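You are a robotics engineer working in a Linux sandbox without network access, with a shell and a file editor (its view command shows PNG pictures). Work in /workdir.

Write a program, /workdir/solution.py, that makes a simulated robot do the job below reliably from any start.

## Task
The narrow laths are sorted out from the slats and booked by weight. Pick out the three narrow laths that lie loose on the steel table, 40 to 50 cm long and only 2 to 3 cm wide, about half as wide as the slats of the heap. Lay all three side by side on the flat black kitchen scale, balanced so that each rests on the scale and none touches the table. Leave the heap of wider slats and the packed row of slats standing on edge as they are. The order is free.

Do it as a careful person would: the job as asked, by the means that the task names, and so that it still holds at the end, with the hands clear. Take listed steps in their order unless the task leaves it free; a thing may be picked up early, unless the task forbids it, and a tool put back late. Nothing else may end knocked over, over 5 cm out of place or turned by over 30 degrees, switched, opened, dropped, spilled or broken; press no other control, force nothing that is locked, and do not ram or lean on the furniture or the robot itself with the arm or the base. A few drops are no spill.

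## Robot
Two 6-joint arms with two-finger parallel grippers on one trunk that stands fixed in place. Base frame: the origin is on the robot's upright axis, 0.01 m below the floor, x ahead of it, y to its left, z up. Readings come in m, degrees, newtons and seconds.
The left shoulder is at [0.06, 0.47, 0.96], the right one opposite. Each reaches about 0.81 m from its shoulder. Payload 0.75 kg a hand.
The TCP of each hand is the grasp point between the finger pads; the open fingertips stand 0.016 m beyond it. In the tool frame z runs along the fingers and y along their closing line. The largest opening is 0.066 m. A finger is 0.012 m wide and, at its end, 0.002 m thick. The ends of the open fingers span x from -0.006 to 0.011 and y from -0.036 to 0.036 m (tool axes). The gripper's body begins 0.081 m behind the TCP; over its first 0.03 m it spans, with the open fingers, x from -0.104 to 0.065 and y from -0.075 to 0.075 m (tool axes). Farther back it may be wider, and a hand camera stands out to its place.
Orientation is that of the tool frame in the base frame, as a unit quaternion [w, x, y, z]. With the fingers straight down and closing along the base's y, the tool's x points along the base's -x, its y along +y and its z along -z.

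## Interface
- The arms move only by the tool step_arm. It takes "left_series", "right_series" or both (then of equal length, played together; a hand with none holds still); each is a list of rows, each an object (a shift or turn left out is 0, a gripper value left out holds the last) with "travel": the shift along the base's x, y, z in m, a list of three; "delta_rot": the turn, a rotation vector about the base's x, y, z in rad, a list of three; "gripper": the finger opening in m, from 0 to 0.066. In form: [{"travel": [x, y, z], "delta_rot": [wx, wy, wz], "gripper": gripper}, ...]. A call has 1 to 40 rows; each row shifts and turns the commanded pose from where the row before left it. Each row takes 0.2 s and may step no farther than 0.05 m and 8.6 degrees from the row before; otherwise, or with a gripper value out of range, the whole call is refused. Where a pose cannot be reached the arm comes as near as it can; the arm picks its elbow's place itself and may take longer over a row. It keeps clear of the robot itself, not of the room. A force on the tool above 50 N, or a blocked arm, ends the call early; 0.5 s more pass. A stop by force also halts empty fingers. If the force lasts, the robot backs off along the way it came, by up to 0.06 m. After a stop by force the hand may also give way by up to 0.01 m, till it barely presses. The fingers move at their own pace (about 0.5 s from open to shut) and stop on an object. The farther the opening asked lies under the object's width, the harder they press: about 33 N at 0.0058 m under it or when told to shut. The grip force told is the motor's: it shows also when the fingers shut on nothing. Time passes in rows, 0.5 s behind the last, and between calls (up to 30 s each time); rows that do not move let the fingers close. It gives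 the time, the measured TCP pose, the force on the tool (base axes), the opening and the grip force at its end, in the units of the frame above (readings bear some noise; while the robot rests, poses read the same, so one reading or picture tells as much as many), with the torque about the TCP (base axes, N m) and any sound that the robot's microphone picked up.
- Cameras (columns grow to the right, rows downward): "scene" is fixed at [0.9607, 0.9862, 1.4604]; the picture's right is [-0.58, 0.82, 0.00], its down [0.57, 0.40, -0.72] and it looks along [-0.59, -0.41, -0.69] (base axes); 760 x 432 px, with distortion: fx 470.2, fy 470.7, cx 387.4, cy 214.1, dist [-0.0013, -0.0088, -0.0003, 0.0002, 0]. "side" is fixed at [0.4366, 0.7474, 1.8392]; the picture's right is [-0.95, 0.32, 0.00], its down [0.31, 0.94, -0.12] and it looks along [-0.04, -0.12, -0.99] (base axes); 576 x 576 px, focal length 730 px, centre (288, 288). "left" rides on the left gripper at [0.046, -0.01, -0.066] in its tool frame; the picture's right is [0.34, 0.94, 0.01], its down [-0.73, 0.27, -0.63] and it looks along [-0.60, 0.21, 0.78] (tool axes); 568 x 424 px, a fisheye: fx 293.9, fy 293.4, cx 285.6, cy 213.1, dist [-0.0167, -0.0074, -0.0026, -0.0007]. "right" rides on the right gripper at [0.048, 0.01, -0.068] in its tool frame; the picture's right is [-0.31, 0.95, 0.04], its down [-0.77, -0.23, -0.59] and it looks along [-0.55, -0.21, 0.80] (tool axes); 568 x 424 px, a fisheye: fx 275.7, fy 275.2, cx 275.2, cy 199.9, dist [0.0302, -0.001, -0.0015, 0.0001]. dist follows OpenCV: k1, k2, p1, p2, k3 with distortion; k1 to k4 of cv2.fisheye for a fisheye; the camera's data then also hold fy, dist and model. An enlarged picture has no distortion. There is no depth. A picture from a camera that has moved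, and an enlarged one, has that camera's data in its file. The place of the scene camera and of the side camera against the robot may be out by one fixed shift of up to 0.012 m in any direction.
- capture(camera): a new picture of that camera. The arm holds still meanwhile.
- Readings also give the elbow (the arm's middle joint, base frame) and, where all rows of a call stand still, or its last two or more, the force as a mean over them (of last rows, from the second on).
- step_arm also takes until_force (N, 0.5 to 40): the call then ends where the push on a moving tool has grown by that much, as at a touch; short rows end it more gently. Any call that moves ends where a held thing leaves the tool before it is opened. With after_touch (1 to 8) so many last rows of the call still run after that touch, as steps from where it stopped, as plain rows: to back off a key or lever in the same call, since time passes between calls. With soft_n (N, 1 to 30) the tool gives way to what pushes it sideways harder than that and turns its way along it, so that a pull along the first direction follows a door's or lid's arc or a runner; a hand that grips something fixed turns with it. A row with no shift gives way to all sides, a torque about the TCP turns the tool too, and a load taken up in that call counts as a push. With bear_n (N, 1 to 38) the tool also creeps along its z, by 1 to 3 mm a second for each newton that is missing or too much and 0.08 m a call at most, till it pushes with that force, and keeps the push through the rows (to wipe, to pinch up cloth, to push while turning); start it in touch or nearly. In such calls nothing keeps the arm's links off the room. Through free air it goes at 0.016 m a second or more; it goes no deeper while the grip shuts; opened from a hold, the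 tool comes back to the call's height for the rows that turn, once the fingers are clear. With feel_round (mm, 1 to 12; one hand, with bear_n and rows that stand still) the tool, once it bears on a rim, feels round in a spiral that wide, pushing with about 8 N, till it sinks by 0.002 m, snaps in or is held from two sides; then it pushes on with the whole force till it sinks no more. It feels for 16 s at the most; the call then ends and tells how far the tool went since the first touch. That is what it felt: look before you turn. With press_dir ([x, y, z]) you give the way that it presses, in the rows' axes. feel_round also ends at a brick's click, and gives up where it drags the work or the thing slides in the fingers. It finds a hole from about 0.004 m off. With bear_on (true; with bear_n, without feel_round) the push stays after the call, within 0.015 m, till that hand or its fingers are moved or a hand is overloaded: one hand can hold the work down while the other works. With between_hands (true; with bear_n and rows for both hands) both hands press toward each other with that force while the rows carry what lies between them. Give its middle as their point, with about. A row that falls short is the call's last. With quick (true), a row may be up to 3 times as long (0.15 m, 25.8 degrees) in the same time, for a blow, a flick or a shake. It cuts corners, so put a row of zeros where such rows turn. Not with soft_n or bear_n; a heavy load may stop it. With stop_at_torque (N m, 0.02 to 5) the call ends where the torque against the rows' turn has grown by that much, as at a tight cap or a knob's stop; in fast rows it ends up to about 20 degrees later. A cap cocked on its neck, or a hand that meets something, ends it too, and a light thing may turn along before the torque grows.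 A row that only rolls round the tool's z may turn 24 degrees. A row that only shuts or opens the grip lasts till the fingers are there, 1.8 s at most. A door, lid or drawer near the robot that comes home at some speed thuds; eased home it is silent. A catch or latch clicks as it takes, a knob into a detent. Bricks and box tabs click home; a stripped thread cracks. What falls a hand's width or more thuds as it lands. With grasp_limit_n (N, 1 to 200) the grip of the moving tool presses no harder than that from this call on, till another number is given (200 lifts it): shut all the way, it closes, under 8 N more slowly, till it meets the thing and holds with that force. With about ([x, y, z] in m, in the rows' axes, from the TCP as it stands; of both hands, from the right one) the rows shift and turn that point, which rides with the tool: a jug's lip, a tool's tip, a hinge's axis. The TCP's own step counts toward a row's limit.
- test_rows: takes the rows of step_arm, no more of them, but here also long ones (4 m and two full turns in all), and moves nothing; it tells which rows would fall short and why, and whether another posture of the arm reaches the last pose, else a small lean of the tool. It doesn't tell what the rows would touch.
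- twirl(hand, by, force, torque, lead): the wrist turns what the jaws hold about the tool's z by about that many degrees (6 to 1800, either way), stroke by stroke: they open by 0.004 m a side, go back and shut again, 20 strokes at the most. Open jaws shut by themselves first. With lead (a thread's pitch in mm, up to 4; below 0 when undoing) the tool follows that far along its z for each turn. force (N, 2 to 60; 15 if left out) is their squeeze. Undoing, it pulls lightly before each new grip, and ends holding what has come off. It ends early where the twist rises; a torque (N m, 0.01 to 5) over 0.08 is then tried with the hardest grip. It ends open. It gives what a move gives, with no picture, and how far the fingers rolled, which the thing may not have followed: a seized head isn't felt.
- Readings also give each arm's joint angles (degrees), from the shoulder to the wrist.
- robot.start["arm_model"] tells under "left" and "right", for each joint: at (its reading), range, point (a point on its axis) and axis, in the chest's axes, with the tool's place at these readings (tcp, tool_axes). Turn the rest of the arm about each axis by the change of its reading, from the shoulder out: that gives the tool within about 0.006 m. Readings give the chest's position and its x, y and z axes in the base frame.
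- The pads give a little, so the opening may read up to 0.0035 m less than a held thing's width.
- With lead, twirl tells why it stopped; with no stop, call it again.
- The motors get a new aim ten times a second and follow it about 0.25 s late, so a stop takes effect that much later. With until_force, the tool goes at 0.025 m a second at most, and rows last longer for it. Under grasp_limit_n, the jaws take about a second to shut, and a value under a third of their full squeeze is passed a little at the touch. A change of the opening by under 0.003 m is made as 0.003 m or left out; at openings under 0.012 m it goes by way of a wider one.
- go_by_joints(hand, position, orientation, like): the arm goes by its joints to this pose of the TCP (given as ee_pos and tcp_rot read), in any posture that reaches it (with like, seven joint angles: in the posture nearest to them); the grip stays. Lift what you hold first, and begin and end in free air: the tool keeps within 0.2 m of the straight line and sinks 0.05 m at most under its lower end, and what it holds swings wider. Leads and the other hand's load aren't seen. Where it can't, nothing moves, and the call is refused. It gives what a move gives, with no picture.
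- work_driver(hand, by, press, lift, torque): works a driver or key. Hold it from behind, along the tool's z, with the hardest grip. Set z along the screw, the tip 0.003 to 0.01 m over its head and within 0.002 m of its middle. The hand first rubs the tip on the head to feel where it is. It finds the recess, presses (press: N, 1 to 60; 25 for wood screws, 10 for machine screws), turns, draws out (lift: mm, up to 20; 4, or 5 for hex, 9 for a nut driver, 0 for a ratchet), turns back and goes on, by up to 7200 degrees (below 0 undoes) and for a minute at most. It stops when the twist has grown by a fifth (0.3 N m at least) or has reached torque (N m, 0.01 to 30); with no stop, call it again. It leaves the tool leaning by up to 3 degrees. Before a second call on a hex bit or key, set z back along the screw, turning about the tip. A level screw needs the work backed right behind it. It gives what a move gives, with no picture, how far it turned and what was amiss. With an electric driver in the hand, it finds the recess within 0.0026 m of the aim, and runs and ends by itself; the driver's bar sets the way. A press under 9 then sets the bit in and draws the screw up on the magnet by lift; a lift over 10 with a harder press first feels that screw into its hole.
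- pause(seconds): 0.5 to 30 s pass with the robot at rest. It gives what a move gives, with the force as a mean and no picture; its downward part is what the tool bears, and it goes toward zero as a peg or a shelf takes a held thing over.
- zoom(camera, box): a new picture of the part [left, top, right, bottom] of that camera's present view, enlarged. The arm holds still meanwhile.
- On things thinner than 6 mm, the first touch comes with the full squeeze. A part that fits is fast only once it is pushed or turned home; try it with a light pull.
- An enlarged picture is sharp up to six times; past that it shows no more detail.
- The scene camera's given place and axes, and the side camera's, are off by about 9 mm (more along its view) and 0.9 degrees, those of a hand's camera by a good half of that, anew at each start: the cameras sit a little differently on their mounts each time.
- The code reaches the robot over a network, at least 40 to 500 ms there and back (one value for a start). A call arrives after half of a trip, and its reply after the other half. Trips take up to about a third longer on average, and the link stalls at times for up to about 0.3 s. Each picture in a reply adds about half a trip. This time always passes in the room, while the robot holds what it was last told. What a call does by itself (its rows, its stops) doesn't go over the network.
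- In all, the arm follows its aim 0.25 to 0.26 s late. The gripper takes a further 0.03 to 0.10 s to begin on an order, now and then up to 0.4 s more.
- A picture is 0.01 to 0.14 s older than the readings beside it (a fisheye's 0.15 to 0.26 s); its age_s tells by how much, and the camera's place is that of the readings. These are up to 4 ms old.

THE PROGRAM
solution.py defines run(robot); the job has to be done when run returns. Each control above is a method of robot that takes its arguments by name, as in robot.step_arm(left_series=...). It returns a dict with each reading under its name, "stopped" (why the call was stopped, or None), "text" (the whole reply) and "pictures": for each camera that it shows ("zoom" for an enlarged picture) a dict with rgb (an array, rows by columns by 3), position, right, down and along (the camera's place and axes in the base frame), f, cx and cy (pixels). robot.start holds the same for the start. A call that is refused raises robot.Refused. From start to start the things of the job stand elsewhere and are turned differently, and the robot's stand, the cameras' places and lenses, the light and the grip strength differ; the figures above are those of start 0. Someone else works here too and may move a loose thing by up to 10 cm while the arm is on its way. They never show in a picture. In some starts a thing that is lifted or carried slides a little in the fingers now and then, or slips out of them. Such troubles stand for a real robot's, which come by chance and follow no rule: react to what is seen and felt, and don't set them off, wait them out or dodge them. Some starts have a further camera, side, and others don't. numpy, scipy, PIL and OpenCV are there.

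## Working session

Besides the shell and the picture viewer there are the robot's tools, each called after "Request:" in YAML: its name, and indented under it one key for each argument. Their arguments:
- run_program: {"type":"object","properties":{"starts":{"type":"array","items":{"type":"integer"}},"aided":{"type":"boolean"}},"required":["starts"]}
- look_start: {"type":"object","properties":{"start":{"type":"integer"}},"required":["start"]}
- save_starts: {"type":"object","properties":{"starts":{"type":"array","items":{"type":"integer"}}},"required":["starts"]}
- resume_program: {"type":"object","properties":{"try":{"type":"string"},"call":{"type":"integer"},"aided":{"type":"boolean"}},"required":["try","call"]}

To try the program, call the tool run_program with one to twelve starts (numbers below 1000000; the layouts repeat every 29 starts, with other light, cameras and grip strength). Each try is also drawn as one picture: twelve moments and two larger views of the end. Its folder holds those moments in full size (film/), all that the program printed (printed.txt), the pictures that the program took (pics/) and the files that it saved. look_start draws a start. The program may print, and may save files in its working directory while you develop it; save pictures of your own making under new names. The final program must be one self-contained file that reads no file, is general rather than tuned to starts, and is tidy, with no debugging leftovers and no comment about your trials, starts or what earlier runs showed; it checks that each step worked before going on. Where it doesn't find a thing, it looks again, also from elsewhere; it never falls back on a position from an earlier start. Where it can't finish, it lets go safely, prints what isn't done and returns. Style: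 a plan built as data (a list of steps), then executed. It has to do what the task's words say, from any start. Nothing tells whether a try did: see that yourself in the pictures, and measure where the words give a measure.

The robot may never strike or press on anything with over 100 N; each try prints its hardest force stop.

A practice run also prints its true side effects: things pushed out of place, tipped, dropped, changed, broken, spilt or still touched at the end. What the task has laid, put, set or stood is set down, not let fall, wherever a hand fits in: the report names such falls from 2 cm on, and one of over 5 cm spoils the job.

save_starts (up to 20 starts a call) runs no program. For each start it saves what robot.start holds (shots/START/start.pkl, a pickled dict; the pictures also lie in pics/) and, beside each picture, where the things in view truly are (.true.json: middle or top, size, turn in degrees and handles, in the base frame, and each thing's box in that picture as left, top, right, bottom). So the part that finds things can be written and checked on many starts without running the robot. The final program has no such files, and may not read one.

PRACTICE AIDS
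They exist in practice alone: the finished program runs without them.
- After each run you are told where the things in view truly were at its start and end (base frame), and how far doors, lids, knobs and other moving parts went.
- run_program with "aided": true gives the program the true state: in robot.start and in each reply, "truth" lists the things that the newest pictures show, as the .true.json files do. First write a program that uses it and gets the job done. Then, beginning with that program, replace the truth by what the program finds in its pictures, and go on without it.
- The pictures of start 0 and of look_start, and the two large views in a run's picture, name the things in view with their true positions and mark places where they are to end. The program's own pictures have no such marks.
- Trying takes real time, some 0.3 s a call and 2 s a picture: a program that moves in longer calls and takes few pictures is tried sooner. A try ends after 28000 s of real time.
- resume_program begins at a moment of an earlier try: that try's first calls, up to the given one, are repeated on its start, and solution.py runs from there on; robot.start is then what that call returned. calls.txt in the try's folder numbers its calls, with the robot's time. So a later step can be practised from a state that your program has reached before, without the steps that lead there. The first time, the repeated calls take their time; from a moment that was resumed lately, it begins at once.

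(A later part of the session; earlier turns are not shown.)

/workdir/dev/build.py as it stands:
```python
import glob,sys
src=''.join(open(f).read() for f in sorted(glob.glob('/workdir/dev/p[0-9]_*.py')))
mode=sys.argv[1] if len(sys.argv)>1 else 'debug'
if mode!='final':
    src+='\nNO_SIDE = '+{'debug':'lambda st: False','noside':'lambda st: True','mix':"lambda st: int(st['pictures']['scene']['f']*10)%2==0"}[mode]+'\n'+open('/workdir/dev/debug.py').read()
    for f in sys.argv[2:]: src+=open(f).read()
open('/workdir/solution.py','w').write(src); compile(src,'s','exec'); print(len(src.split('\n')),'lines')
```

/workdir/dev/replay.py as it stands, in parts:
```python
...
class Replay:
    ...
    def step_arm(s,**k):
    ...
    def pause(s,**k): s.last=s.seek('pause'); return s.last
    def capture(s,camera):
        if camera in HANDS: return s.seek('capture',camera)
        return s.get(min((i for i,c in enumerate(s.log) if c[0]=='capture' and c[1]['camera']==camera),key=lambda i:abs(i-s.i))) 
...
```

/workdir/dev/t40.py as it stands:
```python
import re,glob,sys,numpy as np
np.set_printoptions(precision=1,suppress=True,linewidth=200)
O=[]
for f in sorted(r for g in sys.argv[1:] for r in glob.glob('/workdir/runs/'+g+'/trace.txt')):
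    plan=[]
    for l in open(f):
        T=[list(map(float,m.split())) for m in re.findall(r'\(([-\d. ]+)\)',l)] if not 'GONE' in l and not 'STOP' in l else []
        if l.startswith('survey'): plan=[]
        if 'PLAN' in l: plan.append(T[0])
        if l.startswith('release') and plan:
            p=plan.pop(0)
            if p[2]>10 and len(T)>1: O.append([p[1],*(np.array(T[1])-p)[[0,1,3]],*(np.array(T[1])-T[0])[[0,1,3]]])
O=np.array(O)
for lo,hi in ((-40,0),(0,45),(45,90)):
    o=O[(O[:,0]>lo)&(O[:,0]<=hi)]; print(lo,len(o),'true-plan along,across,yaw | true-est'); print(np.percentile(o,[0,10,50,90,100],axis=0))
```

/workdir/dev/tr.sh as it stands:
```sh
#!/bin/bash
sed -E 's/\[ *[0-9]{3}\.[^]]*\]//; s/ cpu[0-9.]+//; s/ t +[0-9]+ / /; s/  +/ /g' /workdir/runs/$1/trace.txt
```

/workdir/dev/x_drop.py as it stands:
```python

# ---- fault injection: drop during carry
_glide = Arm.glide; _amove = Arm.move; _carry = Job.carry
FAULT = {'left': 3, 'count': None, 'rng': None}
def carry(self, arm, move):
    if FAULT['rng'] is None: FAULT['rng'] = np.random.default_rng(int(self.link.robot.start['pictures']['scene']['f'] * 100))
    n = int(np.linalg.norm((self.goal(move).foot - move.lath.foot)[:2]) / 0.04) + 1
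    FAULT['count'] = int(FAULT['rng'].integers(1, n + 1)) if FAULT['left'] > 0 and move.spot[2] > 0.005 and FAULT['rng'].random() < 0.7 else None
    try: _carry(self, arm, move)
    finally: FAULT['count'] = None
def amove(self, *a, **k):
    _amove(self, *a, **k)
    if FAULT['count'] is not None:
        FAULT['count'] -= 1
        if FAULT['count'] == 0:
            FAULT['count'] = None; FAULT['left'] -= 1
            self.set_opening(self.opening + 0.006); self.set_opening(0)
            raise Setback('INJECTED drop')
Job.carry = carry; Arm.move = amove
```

Request:
run_program:
  starts: [80,77,76,49,60,64,67]
  aided: true

```text
start 80: the program ran to its end; ended at 252 s after 241 calls; force stops 0; side effects: none; picture: runs/015_start80/film.png
truly, at the start (base frame, m): narrow lath middle [0.574, 0.177, 0.791], turned 0.0 degrees; kitchen scale middle [0.619, 0.031, 0.789], turned -100.0 degrees; narrow lath middle [0.586, -0.102, 0.791], turned 0.0 degrees; narrow lath middle [0.569, -0.164, 0.789], turned 1.0 degrees; short wooden slat middle [0.397, 0.69, 0.907], turned 14.0 degrees; short wide slat middle [0.415, 0.638, 0.894], turned 14.0 degrees; stacked slat middle [0.474, 0.764, 0.858], turned 1.0 degrees; stacked slat middle [0.488, 0.745, 0.858], turned 1.0 degrees; stacked slat middle [0.487, 0.667, 0.858], turned 1.0 degrees; stacked slat middle [0.481, 0.648, 0.858], turned 1.0 degrees; stacked slat middle [0.496, 0.726, 0.858], turned 1.0 degrees; stacked slat middle [0.485, 0.784, 0.858], turned 1.0 degrees; stacked slat middle [0.506, 0.688, 0.858], turned 1.0 degrees; stacked slat middle [0.508, 0.707, 0.858], turned 1.0 degrees; stacked slat middle [0.483, 0.803, 0.858], turned 1.0 degrees; stacked slat middle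 [0.513, 0.63, 0.858], turned 1.0 degrees
truly, at the end (base frame, m): narrow lath middle [0.625, 0.102, 0.809], turned -12.0 degrees; kitchen scale middle [0.619, 0.031, 0.789], turned -100.0 degrees; narrow lath middle [0.592, 0.063, 0.809], turned -12.0 degrees; narrow lath middle [0.557, 0.023, 0.807], turned -10.0 degrees; short wide slat middle [0.415, 0.638, 0.894], turned 14.0 degrees; short wooden slat middle [0.397, 0.69, 0.907], turned 14.0 degrees; stacked slat middle [0.486, 0.452, 0.859], turned 1.0 degrees; stacked slat middle [0.49, 0.433, 0.859], turned 1.0 degrees; stacked slat middle [0.479, 0.393, 0.858], turned 1.0 degrees; stacked slat middle [0.489, 0.413, 0.859], turned 1.0 degrees; stacked slat middle [0.469, 0.353, 0.858], turned 1.0 degrees; stacked slat middle [0.491, 0.551, 0.858], turned 1.0 degrees; stacked slat middle [0.51, 0.491, 0.858], turned 1.0 degrees; stacked slat middle [0.507, 0.511, 0.858], turned 1.0 degrees; stacked slat middle [0.495, 0.373, 0.858], turned 1.0 degrees; stacked slat middle [0.496, 0.571, 0.858], turned 1.0 degrees
truly, parts that move: kitchen scale tare button slides from 0 (shut) to 2 (open) mm: -0 at the start, -0 to -0 on the way, -0 at the end
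The three laths lie side by side on the scale.

start 77: the program ran to its end; ended at 155 s after 135 calls; force stops 0; side effects: none; picture: runs/015_start77/film.png
truly, at the start (base frame, m): narrow lath middle [0.65, -0.359, 0.8], turned -51.0 degrees; kitchen scale middle [0.573, -0.486, 0.798], turned -127.0 degrees; narrow lath middle [0.484, -0.574, 0.801], turned -44.0 degrees; narrow lath middle [0.414, -0.608, 0.798], turned 141.0 degrees; wood crumb middle [0.457, -0.33, 0.791], turned -129.0 degrees; kitchen scale tare button middle [0.471, -0.479, 0.808], slid to -0.0 (shut 0.0, open 0.002); stacked slat middle [0.674, -0.138, 0.867], turned -38.0 degrees; stacked slat middle [0.661, -0.178, 0.869], turned -38.0 degrees; stacked slat middle [0.676, -0.166, 0.868], turned -38.0 degrees; stacked slat middle [0.707, -0.114, 0.868], turned -38.0 degrees; stacked slat middle [0.668, -0.208, 0.867], turned -38.0 degrees; stacked slat middle [0.707, -0.139, 0.868], turned -38.0 degrees; stacked slat middle [0.687, -0.149, 0.815], turned -38.0 degrees; stacked slat middle [0.727, -0.104, 0.868], turned -38.0 degrees; wood splinter middle [0.552, -0.339, 0.791], turned -115.0 degrees; stacked slat middle [0.67, -0.21, 0.815], turned -38.0 degrees
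truly, at the end (base frame, m): narrow lath middle [0.596, -0.419, 0.818], turned -37.0 degrees; kitchen scale middle [0.573, -0.486, 0.798], turned -127.0 degrees; narrow lath middle [0.543, -0.429, 0.819], turned -37.0 degrees; narrow lath middle [0.501, -0.461, 0.816], turned 143.0 degrees; kitchen scale tare button middle [0.471, -0.479, 0.808], slid to -0.0 (shut 0.0, open 0.002); wood crumb middle [0.457, -0.33, 0.791], turned -129.0 degrees; wood splinter middle [0.552, -0.339, 0.791], turned -115.0 degrees
truly, parts that move: kitchen scale tare button slides from 0 (shut) to 2 (open) mm: -0 at the start, -0 to -0 on the way, -0 at the end
NO SIDE
The three laths lie side by side on the scale.

start 76: the program ran to its end; ended at 264 s after 224 calls; force stops 0; side effects: none; picture: runs/015_start76/film.png
truly, at the start (base frame, m): narrow lath middle [0.556, 0.248, 0.796], turned 21.0 degrees; kitchen scale middle [0.599, 0.099, 0.794], turned -82.0 degrees; narrow lath middle [0.572, -0.04, 0.796], turned 3.0 degrees; narrow lath middle [0.556, -0.1, 0.794], turned 3.0 degrees; short wooden slat middle [0.362, 0.749, 0.912], turned 16.0 degrees; short wide slat middle [0.382, 0.697, 0.899], turned 16.0 degrees; stacked slat middle [0.447, 0.709, 0.863], turned 3.0 degrees; stacked slat middle [0.452, 0.729, 0.863], turned 3.0 degrees; stacked slat middle [0.437, 0.825, 0.863], turned 3.0 degrees; stacked slat middle [0.452, 0.806, 0.863], turned 3.0 degrees; stacked slat middle [0.46, 0.787, 0.863], turned 3.0 degrees; stacked slat middle [0.471, 0.749, 0.863], turned 3.0 degrees; stacked slat middle [0.473, 0.769, 0.863], turned 3.0 degrees; stacked slat middle [0.448, 0.845, 0.863], turned 3.0 degrees; stacked slat middle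 [0.461, 0.651, 0.863], turned 3.0 degrees; stacked slat middle [0.445, 0.864, 0.863], turned 3.0 degrees
truly, at the end (base frame, m): narrow lath middle [0.57, 0.165, 0.814], turned 8.0 degrees; kitchen scale middle [0.599, 0.099, 0.794], turned -82.0 degrees; narrow lath middle [0.594, 0.124, 0.814], turned 5.0 degrees; narrow lath middle [0.593, 0.075, 0.812], turned 8.0 degrees; stacked slat middle [0.452, 0.454, 0.864], turned 3.0 degrees; stacked slat middle [0.442, 0.413, 0.863], turned 3.0 degrees; stacked slat middle [0.46, 0.474, 0.864], turned 3.0 degrees; stacked slat middle [0.457, 0.513, 0.864], turned 3.0 degrees; stacked slat middle [0.461, 0.494, 0.864], turned 3.0 degrees; stacked slat middle [0.468, 0.435, 0.863], turned 3.0 degrees; stacked slat middle [0.462, 0.394, 0.864], turned 3.0 degrees; stacked slat middle [0.459, 0.375, 0.864], turned 3.0 degrees; short wide slat middle [0.382, 0.697, 0.899], turned 16.0 degrees; stacked slat middle [0.48, 0.553, 0.863], turned 3.0 degrees; stacked slat middle [0.476, 0.573, 0.863], turned 3.0 degrees; stacked slat middle [0.493, 0.534, 0.863], turned 3.0 degrees
truly, parts that move: kitchen scale tare button slides from 0 (shut) to 2 (open) mm: -0 at the start, -0 to -0 on the way, -0 at the end
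NO SIDE
The three laths lie side by side on the scale.

start 49: the program ran to its end; ended at 231 s after 207 calls; force stops 0; side effects: none; picture: runs/015_start49/film.png
truly, at the start (base frame, m): narrow lath middle [0.575, 0.25, 0.798], turned -9.0 degrees; kitchen scale middle [0.611, 0.083, 0.796], turned -83.0 degrees; narrow lath middle [0.597, -0.038, 0.798], turned 5.0 degrees; narrow lath middle [0.579, -0.101, 0.796], turned 5.0 degrees; short wooden slat middle [0.357, 0.74, 0.914], turned 18.0 degrees; short wide slat middle [0.378, 0.69, 0.901], turned 18.0 degrees; stacked slat middle [0.444, 0.704, 0.865], turned 5.0 degrees; stacked slat middle [0.448, 0.723, 0.865], turned 5.0 degrees; stacked slat middle [0.429, 0.819, 0.865], turned 5.0 degrees; stacked slat middle [0.445, 0.801, 0.865], turned 5.0 degrees; stacked slat middle [0.453, 0.782, 0.865], turned 5.0 degrees; stacked slat middle [0.466, 0.745, 0.865], turned 5.0 degrees; stacked slat middle [0.467, 0.765, 0.865], turned 5.0 degrees; stacked slat middle [0.44, 0.839, 0.865], turned 5.0 degrees; stacked slat middle [0.476, 0.687, 0.865], turned 5.0 degrees; stacked slat middle [0.459, 0.647, 0.865], turned 5.0 degrees
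truly, at the end (base frame, m): narrow lath middle [0.583, 0.151, 0.816], turned 7.0 degrees; kitchen scale middle [0.611, 0.083, 0.796], turned -83.0 degrees; narrow lath middle [0.6, 0.102, 0.816], turned 7.0 degrees; narrow lath middle [0.554, 0.056, 0.814], turned 8.0 degrees; stacked slat middle [0.456, 0.449, 0.866], turned 5.0 degrees; stacked slat middle [0.448, 0.408, 0.865], turned 5.0 degrees; stacked slat middle [0.46, 0.508, 0.866], turned 5.0 degrees; stacked slat middle [0.465, 0.469, 0.866], turned 5.0 degrees; stacked slat middle [0.465, 0.489, 0.866], turned 5.0 degrees; stacked slat middle [0.473, 0.43, 0.865], turned 5.0 degrees; stacked slat middle [0.469, 0.39, 0.866], turned 5.0 degrees; short wide slat middle [0.378, 0.69, 0.901], turned 18.0 degrees; stacked slat middle [0.466, 0.37, 0.866], turned 5.0 degrees; stacked slat middle [0.481, 0.549, 0.865], turned 5.0 degrees; stacked slat middle [0.477, 0.569, 0.865], turned 5.0 degrees; stacked slat middle [0.495, 0.53, 0.865], turned 5.0 degrees
truly, parts that move: kitchen scale tare button slides from 0 (shut) to 2 (open) mm: -0 at the start, -0 to -0 on the way, -0 at the end
The three laths lie side by side on the scale.

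start 60: the program ran to its end; ended at 299 s after 204 calls; force stops 0; side effects: none; picture: runs/015_start60/film.png
truly, at the start (base frame, m): narrow lath middle [0.592, 0.24, 0.788], turned -9.0 degrees; kitchen scale middle [0.593, 0.111, 0.786], turned -87.0 degrees; narrow lath middle [0.553, -0.019, 0.789], turned 176.0 degrees; narrow lath middle [0.538, -0.083, 0.786], turned -5.0 degrees; wood crumb middle [0.416, 0.09, 0.779], turned -91.0 degrees; wood crumb middle [0.424, 0.09, 0.779], turned -83.0 degrees; wood splinter middle [0.529, 0.199, 0.779], turned -74.0 degrees; kitchen scale tare button middle [0.51, 0.051, 0.797], slid to -0.0 (shut 0.0, open 0.002); stacked slat middle [0.531, 0.38, 0.856], turned -5.0 degrees; stacked slat middle [0.509, 0.401, 0.857], turned -5.0 degrees; stacked slat middle [0.515, 0.42, 0.856], turned -5.0 degrees; stacked slat middle [0.534, 0.379, 0.803], turned -5.0 degrees; stacked slat middle [0.497, 0.442, 0.855], turned -5.0 degrees; stacked slat middle [0.542, 0.398, 0.803], turned -5.0 degrees; stacked slat middle [0.533, 0.418, 0.803], turned -5.0 degrees; stacked slat middle [0.526, 0.459, 0.856], turned -5.0 degrees
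truly, at the end (base frame, m): narrow lath middle [0.579, 0.18, 0.806], turned 3.0 degrees; kitchen scale middle [0.593, 0.111, 0.786], turned -87.0 degrees; narrow lath middle [0.589, 0.14, 0.807], turned -177.0 degrees; narrow lath middle [0.594, 0.092, 0.804], turned 3.0 degrees; stacked slat middle [0.497, 0.442, 0.855], turned -5.0 degrees; stacked slat middle [0.513, 0.48, 0.856], turned -5.0 degrees; stacked slat middle [0.509, 0.401, 0.857], turned -5.0 degrees; stacked slat middle [0.515, 0.42, 0.856], turned -5.0 degrees; stacked slat middle [0.524, 0.499, 0.856], turned -5.0 degrees; stacked slat middle [0.526, 0.459, 0.856], turned -5.0 degrees; stacked slat middle [0.528, 0.519, 0.856], turned -5.0 degrees; stacked slat middle [0.526, 0.538, 0.856], turned -5.0 degrees; stacked slat middle [0.531, 0.38, 0.856], turned -5.0 degrees; stacked slat middle [0.554, 0.575, 0.856], turned -5.0 degrees; stacked slat middle [0.565, 0.554, 0.855], turned -5.0 degrees; stacked slat middle [0.515, 0.44, 0.803], turned -5.0 degrees
truly, parts that move: kitchen scale tare button slides from 0 (shut) to 2 (open) mm: -0 at the start, -0 to -0 on the way, -0 at the end
The three laths lie side by side on the scale.

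start 64: the program ran to its end; ended at 262 s after 209 calls; force stops 0; side effects: none; picture: runs/015_start64/film.png
truly, at the start (base frame, m): narrow lath middle [0.562, 0.202, 0.782], turned -17.0 degrees; kitchen scale middle [0.578, 0.032, 0.78], turned -95.0 degrees; narrow lath middle [0.548, -0.088, 0.782], turned 176.0 degrees; narrow lath middle [0.528, -0.147, 0.78], turned -2.0 degrees; kitchen scale tare button middle [0.487, -0.016, 0.79], slid to -0.0 (shut 0.0, open 0.002); wood crumb middle [0.431, 0.056, 0.773], turned -86.0 degrees; stacked slat middle [0.472, 0.335, 0.85], turned -2.0 degrees; stacked slat middle [0.495, 0.315, 0.849], turned -2.0 degrees; wood crumb middle [0.462, 0.052, 0.773], turned -98.0 degrees; wooden slat middle [0.594, -0.328, 0.791], turned 17.0 degrees; stacked slat middle [0.477, 0.354, 0.85], turned -2.0 degrees; stacked slat middle [0.458, 0.375, 0.849], turned -2.0 degrees; stacked slat middle [0.498, 0.315, 0.797], turned -2.0 degrees; stacked slat middle [0.486, 0.394, 0.849], turned -2.0 degrees; wood splinter middle [0.553, 0.155, 0.773], turned -21.0 degrees; stacked slat middle [0.505, 0.334, 0.797], turned -2.0 degrees
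truly, at the end (base frame, m): narrow lath middle [0.555, 0.103, 0.8], turned -5.0 degrees; kitchen scale middle [0.578, 0.032, 0.78], turned -95.0 degrees; narrow lath middle [0.539, 0.062, 0.8], turned 175.0 degrees; narrow lath middle [0.517, 0.014, 0.798], turned -3.0 degrees; short wide slat middle [0.422, 0.662, 0.885], turned 11.0 degrees; stacked slat middle [0.471, 0.414, 0.85], turned -2.0 degrees; stacked slat middle [0.482, 0.472, 0.85], turned -2.0 degrees; stacked slat middle [0.484, 0.453, 0.85], turned -2.0 degrees; stacked slat middle [0.482, 0.433, 0.85], turned -2.0 degrees; stacked slat middle [0.458, 0.375, 0.849], turned -2.0 degrees; stacked slat middle [0.486, 0.394, 0.849], turned -2.0 degrees; short wooden slat middle [0.407, 0.715, 0.898], turned 11.0 degrees; stacked slat middle [0.507, 0.511, 0.849], turned -2.0 degrees; stacked slat middle [0.477, 0.354, 0.85], turned -2.0 degrees; stacked slat middle [0.506, 0.531, 0.849], turned -2.0 degrees; stacked slat middle [0.492, 0.571, 0.849], turned -2.0 degrees
truly, parts that move: kitchen scale tare button slides from 0 (shut) to 2 (open) mm: -0 at the start, -0 to -0 on the way, -0 at the end
The three laths lie side by side on the scale.

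start 67: the program ran to its end; ended at 327 s after 267 calls; force stops 0; side effects: none; picture: runs/015_start67/film.png
truly, at the start (base frame, m): narrow lath middle [0.608, 0.232, 0.784], turned 7.0 degrees; kitchen scale middle [0.63, 0.087, 0.782], turned -94.0 degrees; narrow lath middle [0.624, -0.055, 0.784], turned 2.0 degrees; narrow lath middle [0.608, -0.114, 0.782], turned 4.0 degrees; stacked slat middle [0.503, 0.36, 0.852], turned 4.0 degrees; stacked slat middle [0.529, 0.342, 0.851], turned 4.0 degrees; stacked slat middle [0.506, 0.379, 0.852], turned 4.0 degrees; stacked slat middle [0.486, 0.398, 0.851], turned 4.0 degrees; stacked slat middle [0.532, 0.342, 0.799], turned 4.0 degrees; wood crumb middle [0.459, 0.109, 0.775], turned -94.0 degrees; wood splinter middle [0.507, 0.144, 0.775], turned -95.0 degrees; stacked slat middle [0.512, 0.42, 0.851], turned 4.0 degrees; stacked slat middle [0.495, 0.438, 0.852], turned 4.0 degrees; stacked slat middle [0.537, 0.362, 0.799], turned 4.0 degrees; stacked slat middle [0.525, 0.38, 0.799], turned 4.0 degrees; stacked slat middle [0.504, 0.399, 0.799], turned 4.0 degrees
truly, at the end (base frame, m): narrow lath middle [0.646, 0.146, 0.802], turned -2.0 degrees; kitchen scale middle [0.657, 0.074, 0.782], turned -92.0 degrees; narrow lath middle [0.629, 0.1, 0.802], turned -2.0 degrees; narrow lath middle [0.598, 0.053, 0.8], turned 0.0 degrees; short wide slat middle [0.421, 0.681, 0.887], turned 17.0 degrees; stacked slat middle [0.495, 0.438, 0.852], turned 4.0 degrees; stacked slat middle [0.5, 0.498, 0.852], turned 4.0 degrees; stacked slat middle [0.486, 0.398, 0.851], turned 4.0 degrees; stacked slat middle [0.504, 0.479, 0.852], turned 4.0 degrees; stacked slat middle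 [0.504, 0.459, 0.852], turned 4.0 degrees; stacked slat middle [0.512, 0.42, 0.851], turned 4.0 degrees; stacked slat middle [0.506, 0.379, 0.852], turned 4.0 degrees; stacked slat middle [0.503, 0.36, 0.852], turned 4.0 degrees; stacked slat middle [0.521, 0.538, 0.851], turned 4.0 degrees; stacked slat middle [0.518, 0.558, 0.851], turned 4.0 degrees; stacked slat middle [0.5, 0.597, 0.851], turned 4.0 degrees
truly, parts that move: kitchen scale tare button slides from 0 (shut) to 2 (open) mm: -0 at the start, -0 to -0 on the way, -0 at the end
Setback at hover: the lath is out of reach for this grasp
The three laths lie side by side on the scale.
```

```bash
cd /workdir/dev && python t37.py '015*'; python t39.py '015*'; python t40.py '015*'; for r in /workdir/runs/015*; do bash tr.sh $(basename $r) | grep -E 'GONE|SLID|MOVED|^lower' | grep -v ' 0 [-0-9.]*) tilt' | cut -c1-120 | awk '{print}' | tail -3; done
```

```text
start49 gap 22 h21 p37 lean 12 nudge   0   1   2   2 | tool   3  -1  -1  -1 w 27.6 30.6
start49 gap 24 h21 p37 lean 12 nudge   1   2   2   2 | tool   4  -0   0  -2 w 30.6 33.6
start49 gap 14 h22 p39 lean-13 nudge   0   0   0   0 | tool   0   1   1   1 w 27.8 29.4
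start49 gap 13 h22 p39 lean-12 nudge   0   0   0   0 | tool  -1  -0  -0   3 w 29.4 33.4
start60 gap 20 h22 p29 lean  2 nudge   0   0   0   0 | tool  -0  -0  -0  -2 w 27.4 28.1
start60 gap 20 h22 p29 lean  2 nudge   0   0   0   0 | tool  -0  -0  -1  -4 w 28.1 33.3
start60 gap 15 h22 p10 lean  0 nudge  -0  -0  -0  -0 | tool   0  -1  -1  -0 w 21.1 21.8
start60 gap 15 h22 p10 lean  0 nudge  -0  -0  -0  -0 | tool   1  -0   0   4 w 21.8 27.1
start64 gap 23 h22 p36 lean -7 nudge   0   0   0   0 | tool   3   0  -0  -2 w 27.7 29.0
start64 gap 23 h22 p36 lean -7 nudge   0   0   0   0 | tool   3  -0  -2   3 w 29.0 34.0
start64 gap 17 h22 p22 lean  2 nudge  -0  -0  -0  -0 | tool  -1   1   1   2 w 21.1 21.7
start64 gap 17 h22 p22 lean  2 nudge  -0  -0  -0  -0 | tool  -1   0   1   1 w 21.7 26.9
start67 gap 20 h21 p36 lean  7 nudge   0   0   0   0 | tool   3  -0  -1  -1 w 27.6 29.4
start67 gap 21 h21 p36 lean  7 nudge   0   0   0   0 | tool   3  -0  -1   0 w 29.4 33.2
start67 gap 22 h22 p20 lean  1 nudge  -0  -0  -0  -0 | tool  -1  -1  -2  -2 w 27.6 28.4
start67 gap 22 h22 p20 lean  1 nudge  -0  -0  -0  -0 | tool   0  -0  -1  -2 w 28.4 33.4
start67 gap 22 h22 p36 lean  3 nudge   0   0   0   0 | tool   5   0   0  -1 w 27.6 28.8
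start67 gap 22 h22 p36 lean  3 nudge   0   0   0   0 | tool   5   0  -1  -3 w 28.8 33.6
start76 gap 22 h21 p35 lean  5 nudge   0   0   0   0 | tool   2  -1  -0  -1 w 27.8 30.0
start76 gap 23 h21 p34 lean  5 nudge   0   0   0   0 | tool   2   0  -1  -3 w 30.0 34.0
start76 gap 15 h22 p31 lean  3 nudge   0   6   6   6 | tool   3  -1  -1  -1 w 27.2 28.8
start76 gap 16 h22 p31 lean  3 nudge   6   6   6   6 | tool   3  -0  -0  -5 w 28.8 33.8
start77 gap 15 h21 p-3 lean -0 nudge   0   0   0   0 | tool   0   0   0   1 w 27.4 28.1
start77 gap 15 h21 p-2 lean -0 nudge   0   0   0   0 | tool  -0   0   1   4 w 28.1 33.0
start77 gap 23 h22 p 7 lean  0 nudge   0   0   0   0 | tool   1  -0   0   2 w 27.4 27.6
start77 gap 23 h22 p 7 lean  0 nudge   0   0   0   0 | tool   1   0   2   3 w 27.6 33.5
start80 gap 14 h21 p34 lean  4 nudge   0   6   6   6 | tool  -1  -0  -1  -2 w 27.4 28.5
start80 gap 14 h21 p34 lean  4 nudge   6   6   6   6 | tool  -1  -1  -2  -2 w 28.5 33.5
start80 gap 18 h22 p35 lean  7 nudge   0   1   1   1 | tool   0  -1  -1  -3 w 27.8 29.0
start80 gap 19 h22 p35 lean  8 nudge   1   1   1   1 | tool   1  -0  -2  -4 w 29.0 34.0
30 gap h pitch lean nudge_low nudge sink fall
[[ 13.2  21.   -2.5 -12.6   0.    0.   -1.4   0. ]
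 [ 14.   21.    7.3  -7.1   0.    0.   -0.9   0. ]
 [ 19.9  22.   34.3   2.5   0.    0.    0.    0. ]
 [ 22.8  22.   36.9   7.5   1.    5.8   0.3   3. ]
 [ 23.7  22.   39.   11.8   6.4   6.4   0.5   4. ]]
needed gap = c+pitch+lean+sink [50.26, -1.0, 0.85, -0.32] 1.3266201391327213 8
-40 7 true-plan along,across,yaw | true-est
[[-22.    0.   -2.    0.   -1.   -1.   -0.4]
 [-22.    0.   -2.    0.   -0.4  -0.4  -0.1]
 [-21.    1.   -1.    0.    0.    0.    0.4]
 [-21.    2.    2.    0.7   1.4   0.4   0.6]
 [-21.    2.    2.    1.    2.    1.    0.7]]
0 7 true-plan along,across,yaw | true-est
[[23.  -2.  -4.  -1.  -1.  -1.  -0.1]
 [24.2 -2.  -3.4 -0.4 -1.  -1.  -0.1]
 [25.  -1.   0.   0.   0.   0.   0. ]
 [26.2  1.4  4.   0.   1.2  1.   0.3]
 [28.   2.   4.   0.   3.   1.   0.4]]
45 7 true-plan along,across,yaw | true-est
[[69.  -4.  -2.   0.  -1.  -1.  -0.2]
 [69.  -1.6 -1.4  0.  -1.  -0.4 -0.1]
 [69.   0.   0.   0.  -1.   0.   0.1]
 [69.4  5.   1.8  0.   2.8  1.   0.2]
 [70.   8.   3.   0.   7.   1.   0.3]]
lower # 87 F 8 r r0.479 z 22 w27.4 tab-2 B (-129 -122 24 -2.8) p-0.2 r-0.2 TRUE (-129 -121 2 -3.0) tilt 1
lower #132 F 7 l r0.505 z 43 w27.6 tab-3 B ( -6 24 46 -0.1) p-0.2 r-9.1 TRUE ( -10 22 21 0.0) tilt 10
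lower #182 F10 r r0.553 z 45 w27.8 tab-2 C ( -57 -20 37 0.2) p 0.6 r 9.4 TRUE ( -60 -23 20 0.0) tilt 11
lower # 95 F18 r r0.548 z 20 w27.4 tab+3 C (-125 -130 22 -8.3) p-0.0 r 2.5 TRUE (-124 -131 3 -8.0) tilt 3
lower #142 F22 l r0.551 z 43 w27.4 tab+3 C ( -0 -23 37 -0.2) p-0.3 r-3.6 TRUE ( 0 -19 23 0.0) tilt 1
lower #180 F10 l r0.548 z 41 w21.1 tab+3 A ( -10 69 40 0.2) p-0.4 r 1.2 TRUE ( -11 69 19 0.0) tilt 0
lower # 93 F19 l r0.482 z 42 w28.1 tab-1 B ( -38 24 47 -0.2) p 0.3 r-5.3 TRUE ( -43 27 19 0.0) tilt 4
lower #141 F21 r r0.550 z 42 w27.7 tab+0 C ( -61 -22 31 1.6) p 0.7 r 3.8 TRUE ( -60 -23 20 2.0) tilt 4
lower #182 F25 l r0.560 z 37 w21.1 tab+1 A ( -34 67 34 -0.2) p 0.2 r 0.3 TRUE ( -29 70 19 0.0) tilt 0
 SCALE MOVED ( 0 -0 0 -0.1)
lower #198 F15 r r0.550 z 24 w27.6 tab+0 C (-126 -131 20 -8.6) p 0.1 r 2.4 TRUE (-122 -131 2 -8.0) tilt 2
lower #243 F23 l r0.542 z 40 w27.6 tab+0 C ( -60 -19 43 1.4) p-0.1 r-2.6 TRUE ( -59 -22 20 2.0) tilt 2
lower #120 F16 l r0.503 z 41 w27.8 tab+1 B ( 2 27 49 -0.2) p 1.0 r-3.8 TRUE ( -2 21 20 -1.0) tilt 6
lower #160 F24 r r0.538 z 16 w27.5 tab+1 C (-132 -131 22 -19.2) p 0.2 r 2.0 TRUE (-131 -136 2 -19.0) tilt 2
lower #202 F12 l r0.554 z 41 w27.2 tab+1 C ( -10 -21 38 0.2) p-0.3 r-0.6 TRUE ( -9 -22 21 0.0) tilt 4
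lower # 39 F 5 r r0.469 z 39 w21.5 tab+4 A ( -26 69 43 -0.3) p-0.3 r 4.6 TRUE ( -23 67 19 0.0) tilt 2
lower # 76 F12 r r0.494 z 35 w27.5 tab+4 B ( -58 30 37 0.1) p-0.0 r-0.0 TRUE ( -58 27 19 0.0) tilt 0
lower #117 F14 r r0.385 z 35 w27.5 tab+4 C ( -76 -21 35 -0.3) p 0.3 r-0.5 TRUE ( -73 -23 18 0.0) tilt 0
lower #129 F 7 l r0.519 z 42 w27.4 tab+1 B ( -28 28 39 0.6) p-0.1 r-1.8 TRUE ( -32 29 20 0.0) tilt 3
lower #173 F 6 r r0.544 z 19 w27.3 tab+1 C ( -92 -142 22 -2.9) p 0.0 r-0.3 TRUE ( -94 -139 2 -3.0) tilt 0
lower #217 F 7 l r0.508 z 44 w27.8 tab+1 C ( -59 -23 46 -0.1) p-0.4 r-3.9 TRUE ( -61 -19 21 0.0) tilt 4
```

```bash
cd /workdir && cat > solution.py <<'E'
def run(robot):
    h='left'
    def show(tag,r):
        print(tag,r['time_s'],round(r[h+'_width'],4),r[h+'_grasp_force'],r[h+'_ee_pos'],r['stopped'],[(t['centre'],t['yaw'],t['tilt']) for t in r.get('truth') or [] if t['name']=='narrow lath'])
    r=robot.capture(camera='scene'); r=robot.pause(seconds=0.5); show('start',r); w=r[h+'_width']
    for d in (-0.0072,-0.004,-0.0008,0.0024,0.0056):
        r=robot.step_arm(left_series=[{'gripper':w+d}]); show(d,r)
E
```

```text
(no output)
```

Request:
resume_program:
  try: "015_start80"
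  call: 130
  aided: true

```text
start 80: the program ran to its end; ended at 144 s after 7 calls; force stops 0; side effects: the hand isn't clear of heap b7; picture: runs/016_start80/film.png
truly, at the start (base frame, m): narrow lath middle [0.574, 0.177, 0.791], turned 0.0 degrees; kitchen scale middle [0.619, 0.031, 0.789], turned -100.0 degrees; narrow lath middle [0.586, -0.102, 0.791], turned 0.0 degrees; narrow lath middle [0.569, -0.164, 0.789], turned 1.0 degrees; short wooden slat middle [0.397, 0.69, 0.907], turned 14.0 degrees; short wide slat middle [0.415, 0.638, 0.894], turned 14.0 degrees; stacked slat middle [0.474, 0.764, 0.858], turned 1.0 degrees; stacked slat middle [0.488, 0.745, 0.858], turned 1.0 degrees; stacked slat middle [0.487, 0.667, 0.858], turned 1.0 degrees; stacked slat middle [0.481, 0.648, 0.858], turned 1.0 degrees; stacked slat middle [0.496, 0.726, 0.858], turned 1.0 degrees; stacked slat middle [0.485, 0.784, 0.858], turned 1.0 degrees; stacked slat middle [0.506, 0.688, 0.858], turned 1.0 degrees; stacked slat middle [0.508, 0.707, 0.858], turned 1.0 degrees; stacked slat middle [0.483, 0.803, 0.858], turned 1.0 degrees; stacked slat middle [0.513, 0.63, 0.858], turned 1.0 degrees
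truly, at the end (base frame, m): narrow lath middle [0.625, 0.102, 0.809], turned -12.0 degrees; kitchen scale middle [0.619, 0.031, 0.789], turned -100.0 degrees; narrow lath middle [0.592, 0.065, 0.809], turned -10.0 degrees; narrow lath middle [0.569, -0.164, 0.789], turned 1.0 degrees; wood splinter middle [0.51, 0.122, 0.781], turned -58.0 degrees; kitchen scale tare button middle [0.525, -0.008, 0.799], slid to -0.0 (shut 0.0, open 0.002); wood splinter middle [0.635, 0.226, 0.781], turned -57.0 degrees; stacked slat middle [0.512, 0.295, 0.806], turned 1.0 degrees; stacked slat middle [0.509, 0.295, 0.858], turned 1.0 degrees; stacked slat middle [0.518, 0.314, 0.806], turned 1.0 degrees; wood splinter middle [0.782, 0.097, 0.781], turned -40.0 degrees; stacked slat middle [0.484, 0.314, 0.859], turned 1.0 degrees; stacked slat middle [0.507, 0.333, 0.806], turned 1.0 degrees; stacked slat middle [0.488, 0.333, 0.858], turned 1.0 degrees; stacked slat middle [0.486, 0.353, 0.806], turned 1.0 degrees; stacked slat middle [0.469, 0.353, 0.858], turned 1.0 degrees
truly, parts that move: kitchen scale tare button slides from 0 (shut) to 2 (open) mm: -0 at the start, -0 to -0 on the way, -0 at the end
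start 137.3 0.0274 31.0 [0.5438, 0.0795, 0.8197] None [([0.624, 0.099, 0.809], -10.0, 0), ([0.592, 0.065, 0.81], -10.0, 3), ([0.569, -0.164, 0.789], 1.0, 0)]
-0.0072 138.9 0.0274 30.8 [0.5439, 0.0796, 0.8197] None [([0.624, 0.099, 0.809], -10.0, 0), ([0.592, 0.065, 0.81], -10.0, 3), ([0.569, -0.164, 0.789], 1.0, 0)]
-0.004 139.7 0.0274 31.1 [0.5439, 0.0796, 0.8197] None [([0.624, 0.099, 0.809], -10.0, 0), ([0.592, 0.065, 0.81], -10.0, 3), ([0.569, -0.164, 0.789], 1.0, 0)]
-0.0008 140.9 0.0279 8.3 [0.544, 0.0796, 0.8197] None [([0.624, 0.099, 0.809], -10.0, 0), ([0.592, 0.065, 0.81], -10.0, 3), ([0.569, -0.164, 0.789], 1.0, 0)]
0.0024 142.3 0.0299 0.1 [0.5441, 0.0795, 0.8201] None [([0.625, 0.102, 0.809], -12.0, 0), ([0.592, 0.065, 0.809], -10.0, 0), ([0.569, -0.164, 0.789], 1.0, 0)]
0.0056 143.6 0.0329 0.1 [0.543, 0.0786, 0.8196] None [([0.625, 0.102, 0.809], -12.0, 0), ([0.592, 0.065, 0.809], -10.0, 0), ([0.569, -0.164, 0.789], 1.0, 0)]
```

```bash
cd /workdir/dev && cp p*.py bak4/ && python build.py mix x_drop.py
```

```text
1818 lines
```

Request:
run_program:
  starts: [70,84,85,86,87,89]
  aided: true

```text
start 70: the program ran to its end; ended at 464 s after 377 calls; force stops 0; side effects: none; picture: runs/017_start70/film.png
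truly, at the start (base frame, m): narrow lath middle [0.568, 0.125, 0.79], turned 10.0 degrees; kitchen scale middle [0.57, -0.036, 0.788], turned -89.0 degrees; narrow lath middle [0.558, -0.164, 0.791], turned -4.0 degrees; narrow lath middle [0.53, -0.225, 0.788], turned -1.0 degrees; short wooden slat middle [0.39, 0.634, 0.906], turned 12.0 degrees; short wide slat middle [0.407, 0.581, 0.893], turned 12.0 degrees; stacked slat middle [0.47, 0.705, 0.857], turned -1.0 degrees; stacked slat middle [0.484, 0.686, 0.857], turned -1.0 degrees; stacked slat middle [0.483, 0.724, 0.857], turned -1.0 degrees; stacked slat middle [0.491, 0.666, 0.857], turned -1.0 degrees; stacked slat middle [0.481, 0.744, 0.857], turned -1.0 degrees; stacked slat middle [0.48, 0.608, 0.857], turned -1.0 degrees; stacked slat middle [0.473, 0.589, 0.857], turned -1.0 degrees; stacked slat middle [0.503, 0.647, 0.857], turned -1.0 degrees; stacked slat middle [0.5, 0.628, 0.857], turned -1.0 degrees; stacked slat middle [0.504, 0.569, 0.857], turned -1.0 degrees
truly, at the end (base frame, m): narrow lath middle [0.551, 0.031, 0.808], turned 1.0 degrees; kitchen scale middle [0.57, -0.036, 0.788], turned -89.0 degrees; narrow lath middle [0.554, -0.014, 0.811], turned 1.0 degrees; narrow lath middle [0.531, -0.054, 0.806], turned 2.0 degrees; short wide slat middle [0.407, 0.581, 0.893], turned 12.0 degrees; short wooden slat middle [0.39, 0.634, 0.906], turned 12.0 degrees; stacked slat middle [0.479, 0.491, 0.857], turned -1.0 degrees; stacked slat middle [0.471, 0.393, 0.858], turned -1.0 degrees; stacked slat middle [0.485, 0.511, 0.857], turned -1.0 degrees; stacked slat middle [0.494, 0.451, 0.857], turned -1.0 degrees; stacked slat middle [0.483, 0.531, 0.857], turned -1.0 degrees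; stacked slat middle [0.474, 0.373, 0.858], turned -1.0 degrees; stacked slat middle [0.496, 0.431, 0.858], turned -1.0 degrees; stacked slat middle [0.472, 0.353, 0.858], turned -1.0 degrees; stacked slat middle [0.462, 0.334, 0.858], turned -1.0 degrees; stacked slat middle [0.509, 0.471, 0.857], turned -1.0 degrees
truly, parts that move: kitchen scale tare button slides from 0 (shut) to 2 (open) mm: -0 at the start, -0 to 0.3 on the way, -0 at the end
Setback at carry: INJECTED drop
Setback at carry: INJECTED drop
Not put back: the lath slipped out of the fingers
Setback at carry: INJECTED drop
The three laths lie side by side on the scale.

start 84: the program ran to its end; ended at 357 s after 241 calls; force stops 0; side effects: none; picture: runs/017_start84/film.png
truly, at the start (base frame, m): narrow lath middle [0.585, 0.21, 0.793], turned 21.0 degrees; kitchen scale middle [0.627, 0.043, 0.792], turned -81.0 degrees; narrow lath middle [0.629, -0.078, 0.794], turned 7.0 degrees; narrow lath middle [0.605, -0.141, 0.791], turned 7.0 degrees; short wooden slat middle [0.353, 0.692, 0.91], turned 20.0 degrees; short wide slat middle [0.377, 0.642, 0.897], turned 20.0 degrees; stacked slat middle [0.423, 0.774, 0.861], turned 7.0 degrees; stacked slat middle [0.439, 0.756, 0.861], turned 7.0 degrees; stacked slat middle [0.448, 0.738, 0.861], turned 7.0 degrees; stacked slat middle [0.445, 0.679, 0.861], turned 7.0 degrees; stacked slat middle [0.433, 0.794, 0.861], turned 7.0 degrees; stacked slat middle [0.441, 0.659, 0.861], turned 7.0 degrees; stacked slat middle [0.463, 0.72, 0.861], turned 7.0 degrees; stacked slat middle [0.429, 0.814, 0.861], turned 7.0 degrees; stacked slat middle [0.463, 0.701, 0.861], turned 7.0 degrees; stacked slat middle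 [0.474, 0.643, 0.861], turned 7.0 degrees
truly, at the end (base frame, m): narrow lath middle [0.605, 0.112, 0.811], turned 8.0 degrees; kitchen scale middle [0.627, 0.043, 0.792], turned -81.0 degrees; narrow lath middle [0.592, 0.064, 0.812], turned 9.0 degrees; narrow lath middle [0.571, 0.017, 0.809], turned 9.0 degrees; short wide slat middle [0.377, 0.642, 0.897], turned 20.0 degrees; stacked slat middle [0.465, 0.464, 0.861], turned 7.0 degrees; short wooden slat middle [0.353, 0.692, 0.91], turned 20.0 degrees; stacked slat middle [0.47, 0.445, 0.862], turned 7.0 degrees; stacked slat middle [0.463, 0.404, 0.861], turned 7.0 degrees; stacked slat middle [0.471, 0.425, 0.861], turned 7.0 degrees; stacked slat middle [0.46, 0.563, 0.861], turned 7.0 degrees; stacked slat middle [0.484, 0.506, 0.861], turned 7.0 degrees; stacked slat middle [0.456, 0.364, 0.861], turned 7.0 degrees; stacked slat middle [0.479, 0.525, 0.861], turned 7.0 degrees; stacked slat middle [0.481, 0.387, 0.861], turned 7.0 degrees; stacked slat middle [0.463, 0.583, 0.861], turned 7.0 degrees
truly, parts that move: kitchen scale tare button slides from 0 (shut) to 2 (open) mm: -0 at the start, -0 to -0 on the way, -0 at the end
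NO SIDE
Setback at carry: INJECTED drop
Not put back: the lath slipped out of the fingers
Setback at carry: INJECTED drop
The three laths lie side by side on the scale.

start 85: the program ran to its end; ended at 287 s after 237 calls; force stops 0; side effects: none; picture: runs/017_start85/film.png
truly, at the start (base frame, m): narrow lath middle [0.587, 0.167, 0.798], turned 11.0 degrees; kitchen scale middle [0.607, 0.023, 0.797], turned -85.0 degrees; narrow lath middle [0.587, -0.117, 0.799], turned -2.0 degrees; narrow lath middle [0.558, -0.178, 0.796], turned -2.0 degrees; wood crumb middle [0.454, 0.015, 0.789], turned -41.0 degrees; wood crumb middle [0.463, -0.046, 0.789], turned -77.0 degrees; kitchen scale tare button middle [0.526, -0.04, 0.807], slid to -0.0 (shut 0.0, open 0.002); stacked slat middle [0.503, 0.303, 0.867], turned -2.0 degrees; stacked slat middle [0.526, 0.283, 0.866], turned -2.0 degrees; stacked slat middle [0.508, 0.322, 0.866], turned -2.0 degrees; stacked slat middle [0.489, 0.343, 0.866], turned -2.0 degrees; wood splinter middle [0.574, 0.112, 0.789], turned -36.0 degrees; stacked slat middle [0.529, 0.283, 0.814], turned -2.0 degrees; stacked slat middle [0.536, 0.302, 0.814], turned -2.0 degrees; stacked slat middle [0.517, 0.362, 0.866], turned -2.0 degrees; stacked slat middle [0.526, 0.322, 0.814], turned -2.0 degrees
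truly, at the end (base frame, m): narrow lath middle [0.579, 0.087, 0.816], turned 6.0 degrees; kitchen scale middle [0.607, 0.023, 0.797], turned -85.0 degrees; narrow lath middle [0.536, 0.041, 0.817], turned 4.0 degrees; narrow lath middle [0.548, -0.004, 0.814], turned 6.0 degrees; stacked slat middle [0.513, 0.441, 0.866], turned -2.0 degrees; stacked slat middle [0.502, 0.382, 0.866], turned -2.0 degrees; stacked slat middle [0.515, 0.422, 0.866], turned -2.0 degrees; stacked slat middle [0.513, 0.402, 0.866], turned -2.0 degrees; stacked slat middle [0.489, 0.343, 0.866], turned -2.0 degrees; stacked slat middle [0.523, 0.539, 0.865], turned -2.0 degrees; stacked slat middle [0.539, 0.479, 0.866], turned -2.0 degrees; stacked slat middle [0.537, 0.499, 0.866], turned -2.0 degrees; stacked slat middle [0.517, 0.362, 0.866], turned -2.0 degrees; stacked slat middle [0.53, 0.559, 0.865], turned -2.0 degrees; stacked slat middle [0.551, 0.459, 0.865], turned -2.0 degrees; stacked slat middle [0.508, 0.322, 0.866], turned -2.0 degrees
truly, parts that move: kitchen scale tare button slides from 0 (shut) to 2 (open) mm: -0 at the start, -0 to -0 on the way, -0 at the end
NO SIDE
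Setback at carry: INJECTED drop
Not put back: the lath slipped out of the fingers
Setback at carry: INJECTED drop
Not put back: the lath slipped out of the fingers
Setback at carry: INJECTED drop
Not put back: the lath slipped out of the fingers
The three laths lie side by side on the scale.

start 86: the program ran to its end; ended at 402 s after 284 calls; force stops 0; side effects: none; picture: runs/017_start86/film.png
truly, at the start (base frame, m): narrow lath middle [0.557, 0.19, 0.797], turned -17.0 degrees; kitchen scale middle [0.58, 0.036, 0.796], turned -94.0 degrees; narrow lath middle [0.554, -0.105, 0.798], turned -4.0 degrees; narrow lath middle [0.52, -0.157, 0.795], turned -3.0 degrees; short wooden slat middle [0.419, 0.708, 0.914], turned 10.0 degrees; short wide slat middle [0.433, 0.655, 0.901], turned 10.0 degrees; wood crumb middle [0.383, 0.012, 0.788], turned -57.0 degrees; stacked slat middle [0.5, 0.66, 0.865], turned -3.0 degrees; stacked slat middle [0.507, 0.678, 0.865], turned -3.0 degrees; stacked slat middle [0.502, 0.776, 0.865], turned -3.0 degrees; stacked slat middle [0.515, 0.755, 0.865], turned -3.0 degrees; stacked slat middle [0.521, 0.736, 0.865], turned -3.0 degrees; kitchen scale tare button middle [0.49, -0.012, 0.806], slid to -0.0 (shut 0.0, open 0.002); stacked slat middle [0.528, 0.697, 0.865], turned -3.0 degrees; stacked slat middle [0.532, 0.716, 0.865], turned -3.0 degrees; stacked slat middle [0.515, 0.794, 0.865], turned -3.0 degrees
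truly, at the end (base frame, m): narrow lath middle [0.525, 0.106, 0.815], turned -4.0 degrees; kitchen scale middle [0.58, 0.037, 0.796], turned -94.0 degrees; narrow lath middle [0.518, 0.064, 0.819], turned -6.0 degrees; narrow lath middle [0.528, 0.021, 0.813], turned -3.0 degrees; short wide slat middle [0.433, 0.655, 0.901], turned 10.0 degrees; stacked slat middle [0.489, 0.463, 0.866], turned -3.0 degrees; stacked slat middle [0.477, 0.405, 0.865], turned -3.0 degrees; stacked slat middle [0.491, 0.444, 0.866], turned -3.0 degrees; stacked slat middle [0.488, 0.424, 0.865], turned -3.0 degrees; stacked slat middle [0.463, 0.366, 0.865], turned -3.0 degrees; stacked slat middle [0.491, 0.385, 0.865], turned -3.0 degrees; stacked slat middle [0.515, 0.501, 0.865], turned -3.0 degrees; short wooden slat middle [0.419, 0.708, 0.914], turned 10.0 degrees; stacked slat middle [0.514, 0.521, 0.865], turned -3.0 degrees; stacked slat middle [0.481, 0.345, 0.865], turned -3.0 degrees; stacked slat middle [0.501, 0.561, 0.865], turned -3.0 degrees
truly, parts that move: kitchen scale tare button slides from 0 (shut) to 2 (open) mm: -0 at the start, -0 to -0 on the way, -0 at the end
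NO SIDE
Setback at carry: INJECTED drop
Not put back: the lath slipped out of the fingers
Setback at carry: INJECTED drop
Not put back: the lath slipped out of the fingers
Setback at carry: INJECTED drop
Not put back: the lath slipped out of the fingers
The three laths lie side by side on the scale.

start 87: the program ran to its end; ended at 345 s after 285 calls; force stops 0; side effects: none; picture: runs/017_start87/film.png
truly, at the start (base frame, m): narrow lath middle [0.298, 0.81, 0.801], turned 47.0 degrees; kitchen scale middle [0.445, 0.724, 0.798], turned -41.0 degrees; narrow lath middle [0.52, 0.636, 0.801], turned 49.0 degrees; narrow lath middle [0.558, 0.575, 0.798], turned 51.0 degrees; wood crumb middle [0.268, 0.619, 0.791], turned 10.0 degrees; kitchen scale tare button middle [0.43, 0.623, 0.809], slid to -0.0 (shut 0.0, open 0.002); wood splinter middle [0.281, 0.711, 0.791], turned -65.0 degrees; stacked slat middle [0.169, 0.825, 0.868], turned 51.0 degrees; stacked slat middle [0.139, 0.819, 0.869], turned 51.0 degrees
truly, at the end (base frame, m): narrow lath middle [0.403, 0.783, 0.818], turned 49.0 degrees; kitchen scale middle [0.457, 0.752, 0.798], turned -41.0 degrees; narrow lath middle [0.427, 0.751, 0.821], turned 48.0 degrees; narrow lath middle [0.433, 0.697, 0.816], turned 49.0 degrees; kitchen scale tare button middle [0.443, 0.651, 0.809], slid to -0.0 (shut 0.0, open 0.002); wood splinter middle [0.281, 0.711, 0.791], turned -65.0 degrees
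truly, parts that move: kitchen scale tare button slides from 0 (shut) to 2 (open) mm: -0 at the start, -0 to 2 on the way, -0 at the end
Setback at carry: INJECTED drop
Setback at carry: INJECTED drop
Not put back: the lath slipped out of the fingers
Setback at carry: INJECTED drop
Not put back: the lath slipped out of the fingers
The three laths lie side by side on the scale.

start 89: the program ran to its end; ended at 360 s after 301 calls; force stops 0; side effects: none; picture: runs/017_start89/film.png
truly, at the start (base frame, m): narrow lath middle [0.592, 0.24, 0.788], turned -9.0 degrees; kitchen scale middle [0.593, 0.111, 0.786], turned -87.0 degrees; narrow lath middle [0.553, -0.019, 0.789], turned 176.0 degrees; narrow lath middle [0.538, -0.083, 0.786], turned -5.0 degrees; stacked slat middle [0.509, 0.401, 0.857], turned -5.0 degrees; stacked slat middle [0.531, 0.38, 0.856], turned -5.0 degrees; stacked slat middle [0.515, 0.42, 0.856], turned -5.0 degrees; stacked slat middle [0.497, 0.442, 0.855], turned -5.0 degrees; wood splinter middle [0.529, 0.199, 0.779], turned -74.0 degrees; stacked slat middle [0.534, 0.379, 0.803], turned -5.0 degrees; stacked slat middle [0.526, 0.459, 0.856], turned -5.0 degrees; kitchen scale tare button middle [0.51, 0.051, 0.797], slid to -0.0 (shut 0.0, open 0.002); stacked slat middle [0.542, 0.398, 0.803], turned -5.0 degrees; stacked slat middle [0.513, 0.48, 0.856], turned -5.0 degrees; stacked slat middle [0.533, 0.418, 0.803], turned -5.0 degrees; stacked slat middle [0.515, 0.44, 0.803], turned -5.0 degrees
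truly, at the end (base frame, m): narrow lath middle [0.578, 0.183, 0.806], turned 1.0 degrees; kitchen scale middle [0.593, 0.111, 0.786], turned -87.0 degrees; narrow lath middle [0.589, 0.138, 0.807], turned -177.0 degrees; narrow lath middle [0.585, 0.091, 0.804], turned 3.0 degrees; stacked slat middle [0.497, 0.442, 0.855], turned -5.0 degrees; stacked slat middle [0.513, 0.48, 0.856], turned -5.0 degrees; stacked slat middle [0.509, 0.401, 0.857], turned -5.0 degrees; stacked slat middle [0.515, 0.42, 0.856], turned -5.0 degrees; stacked slat middle [0.524, 0.499, 0.856], turned -5.0 degrees; stacked slat middle [0.526, 0.459, 0.856], turned -5.0 degrees; stacked slat middle [0.528, 0.519, 0.856], turned -5.0 degrees; stacked slat middle [0.526, 0.538, 0.856], turned -5.0 degrees; stacked slat middle [0.531, 0.38, 0.856], turned -5.0 degrees; stacked slat middle [0.554, 0.575, 0.856], turned -5.0 degrees; stacked slat middle [0.565, 0.554, 0.855], turned -5.0 degrees; stacked slat middle [0.515, 0.44, 0.803], turned -5.0 degrees
truly, parts that move: kitchen scale tare button slides from 0 (shut) to 2 (open) mm: -0 at the start, -0 to -0 on the way, -0 at the end
NO SIDE
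Setback at carry: INJECTED drop
Not put back: the lath slipped out of the fingers
Setback at carry: INJECTED drop
Not put back: the lath slipped out of the fingers
Setback at carry: INJECTED drop
Not put back: the lath slipped out of the fingers
The three laths lie side by side on the scale.
```

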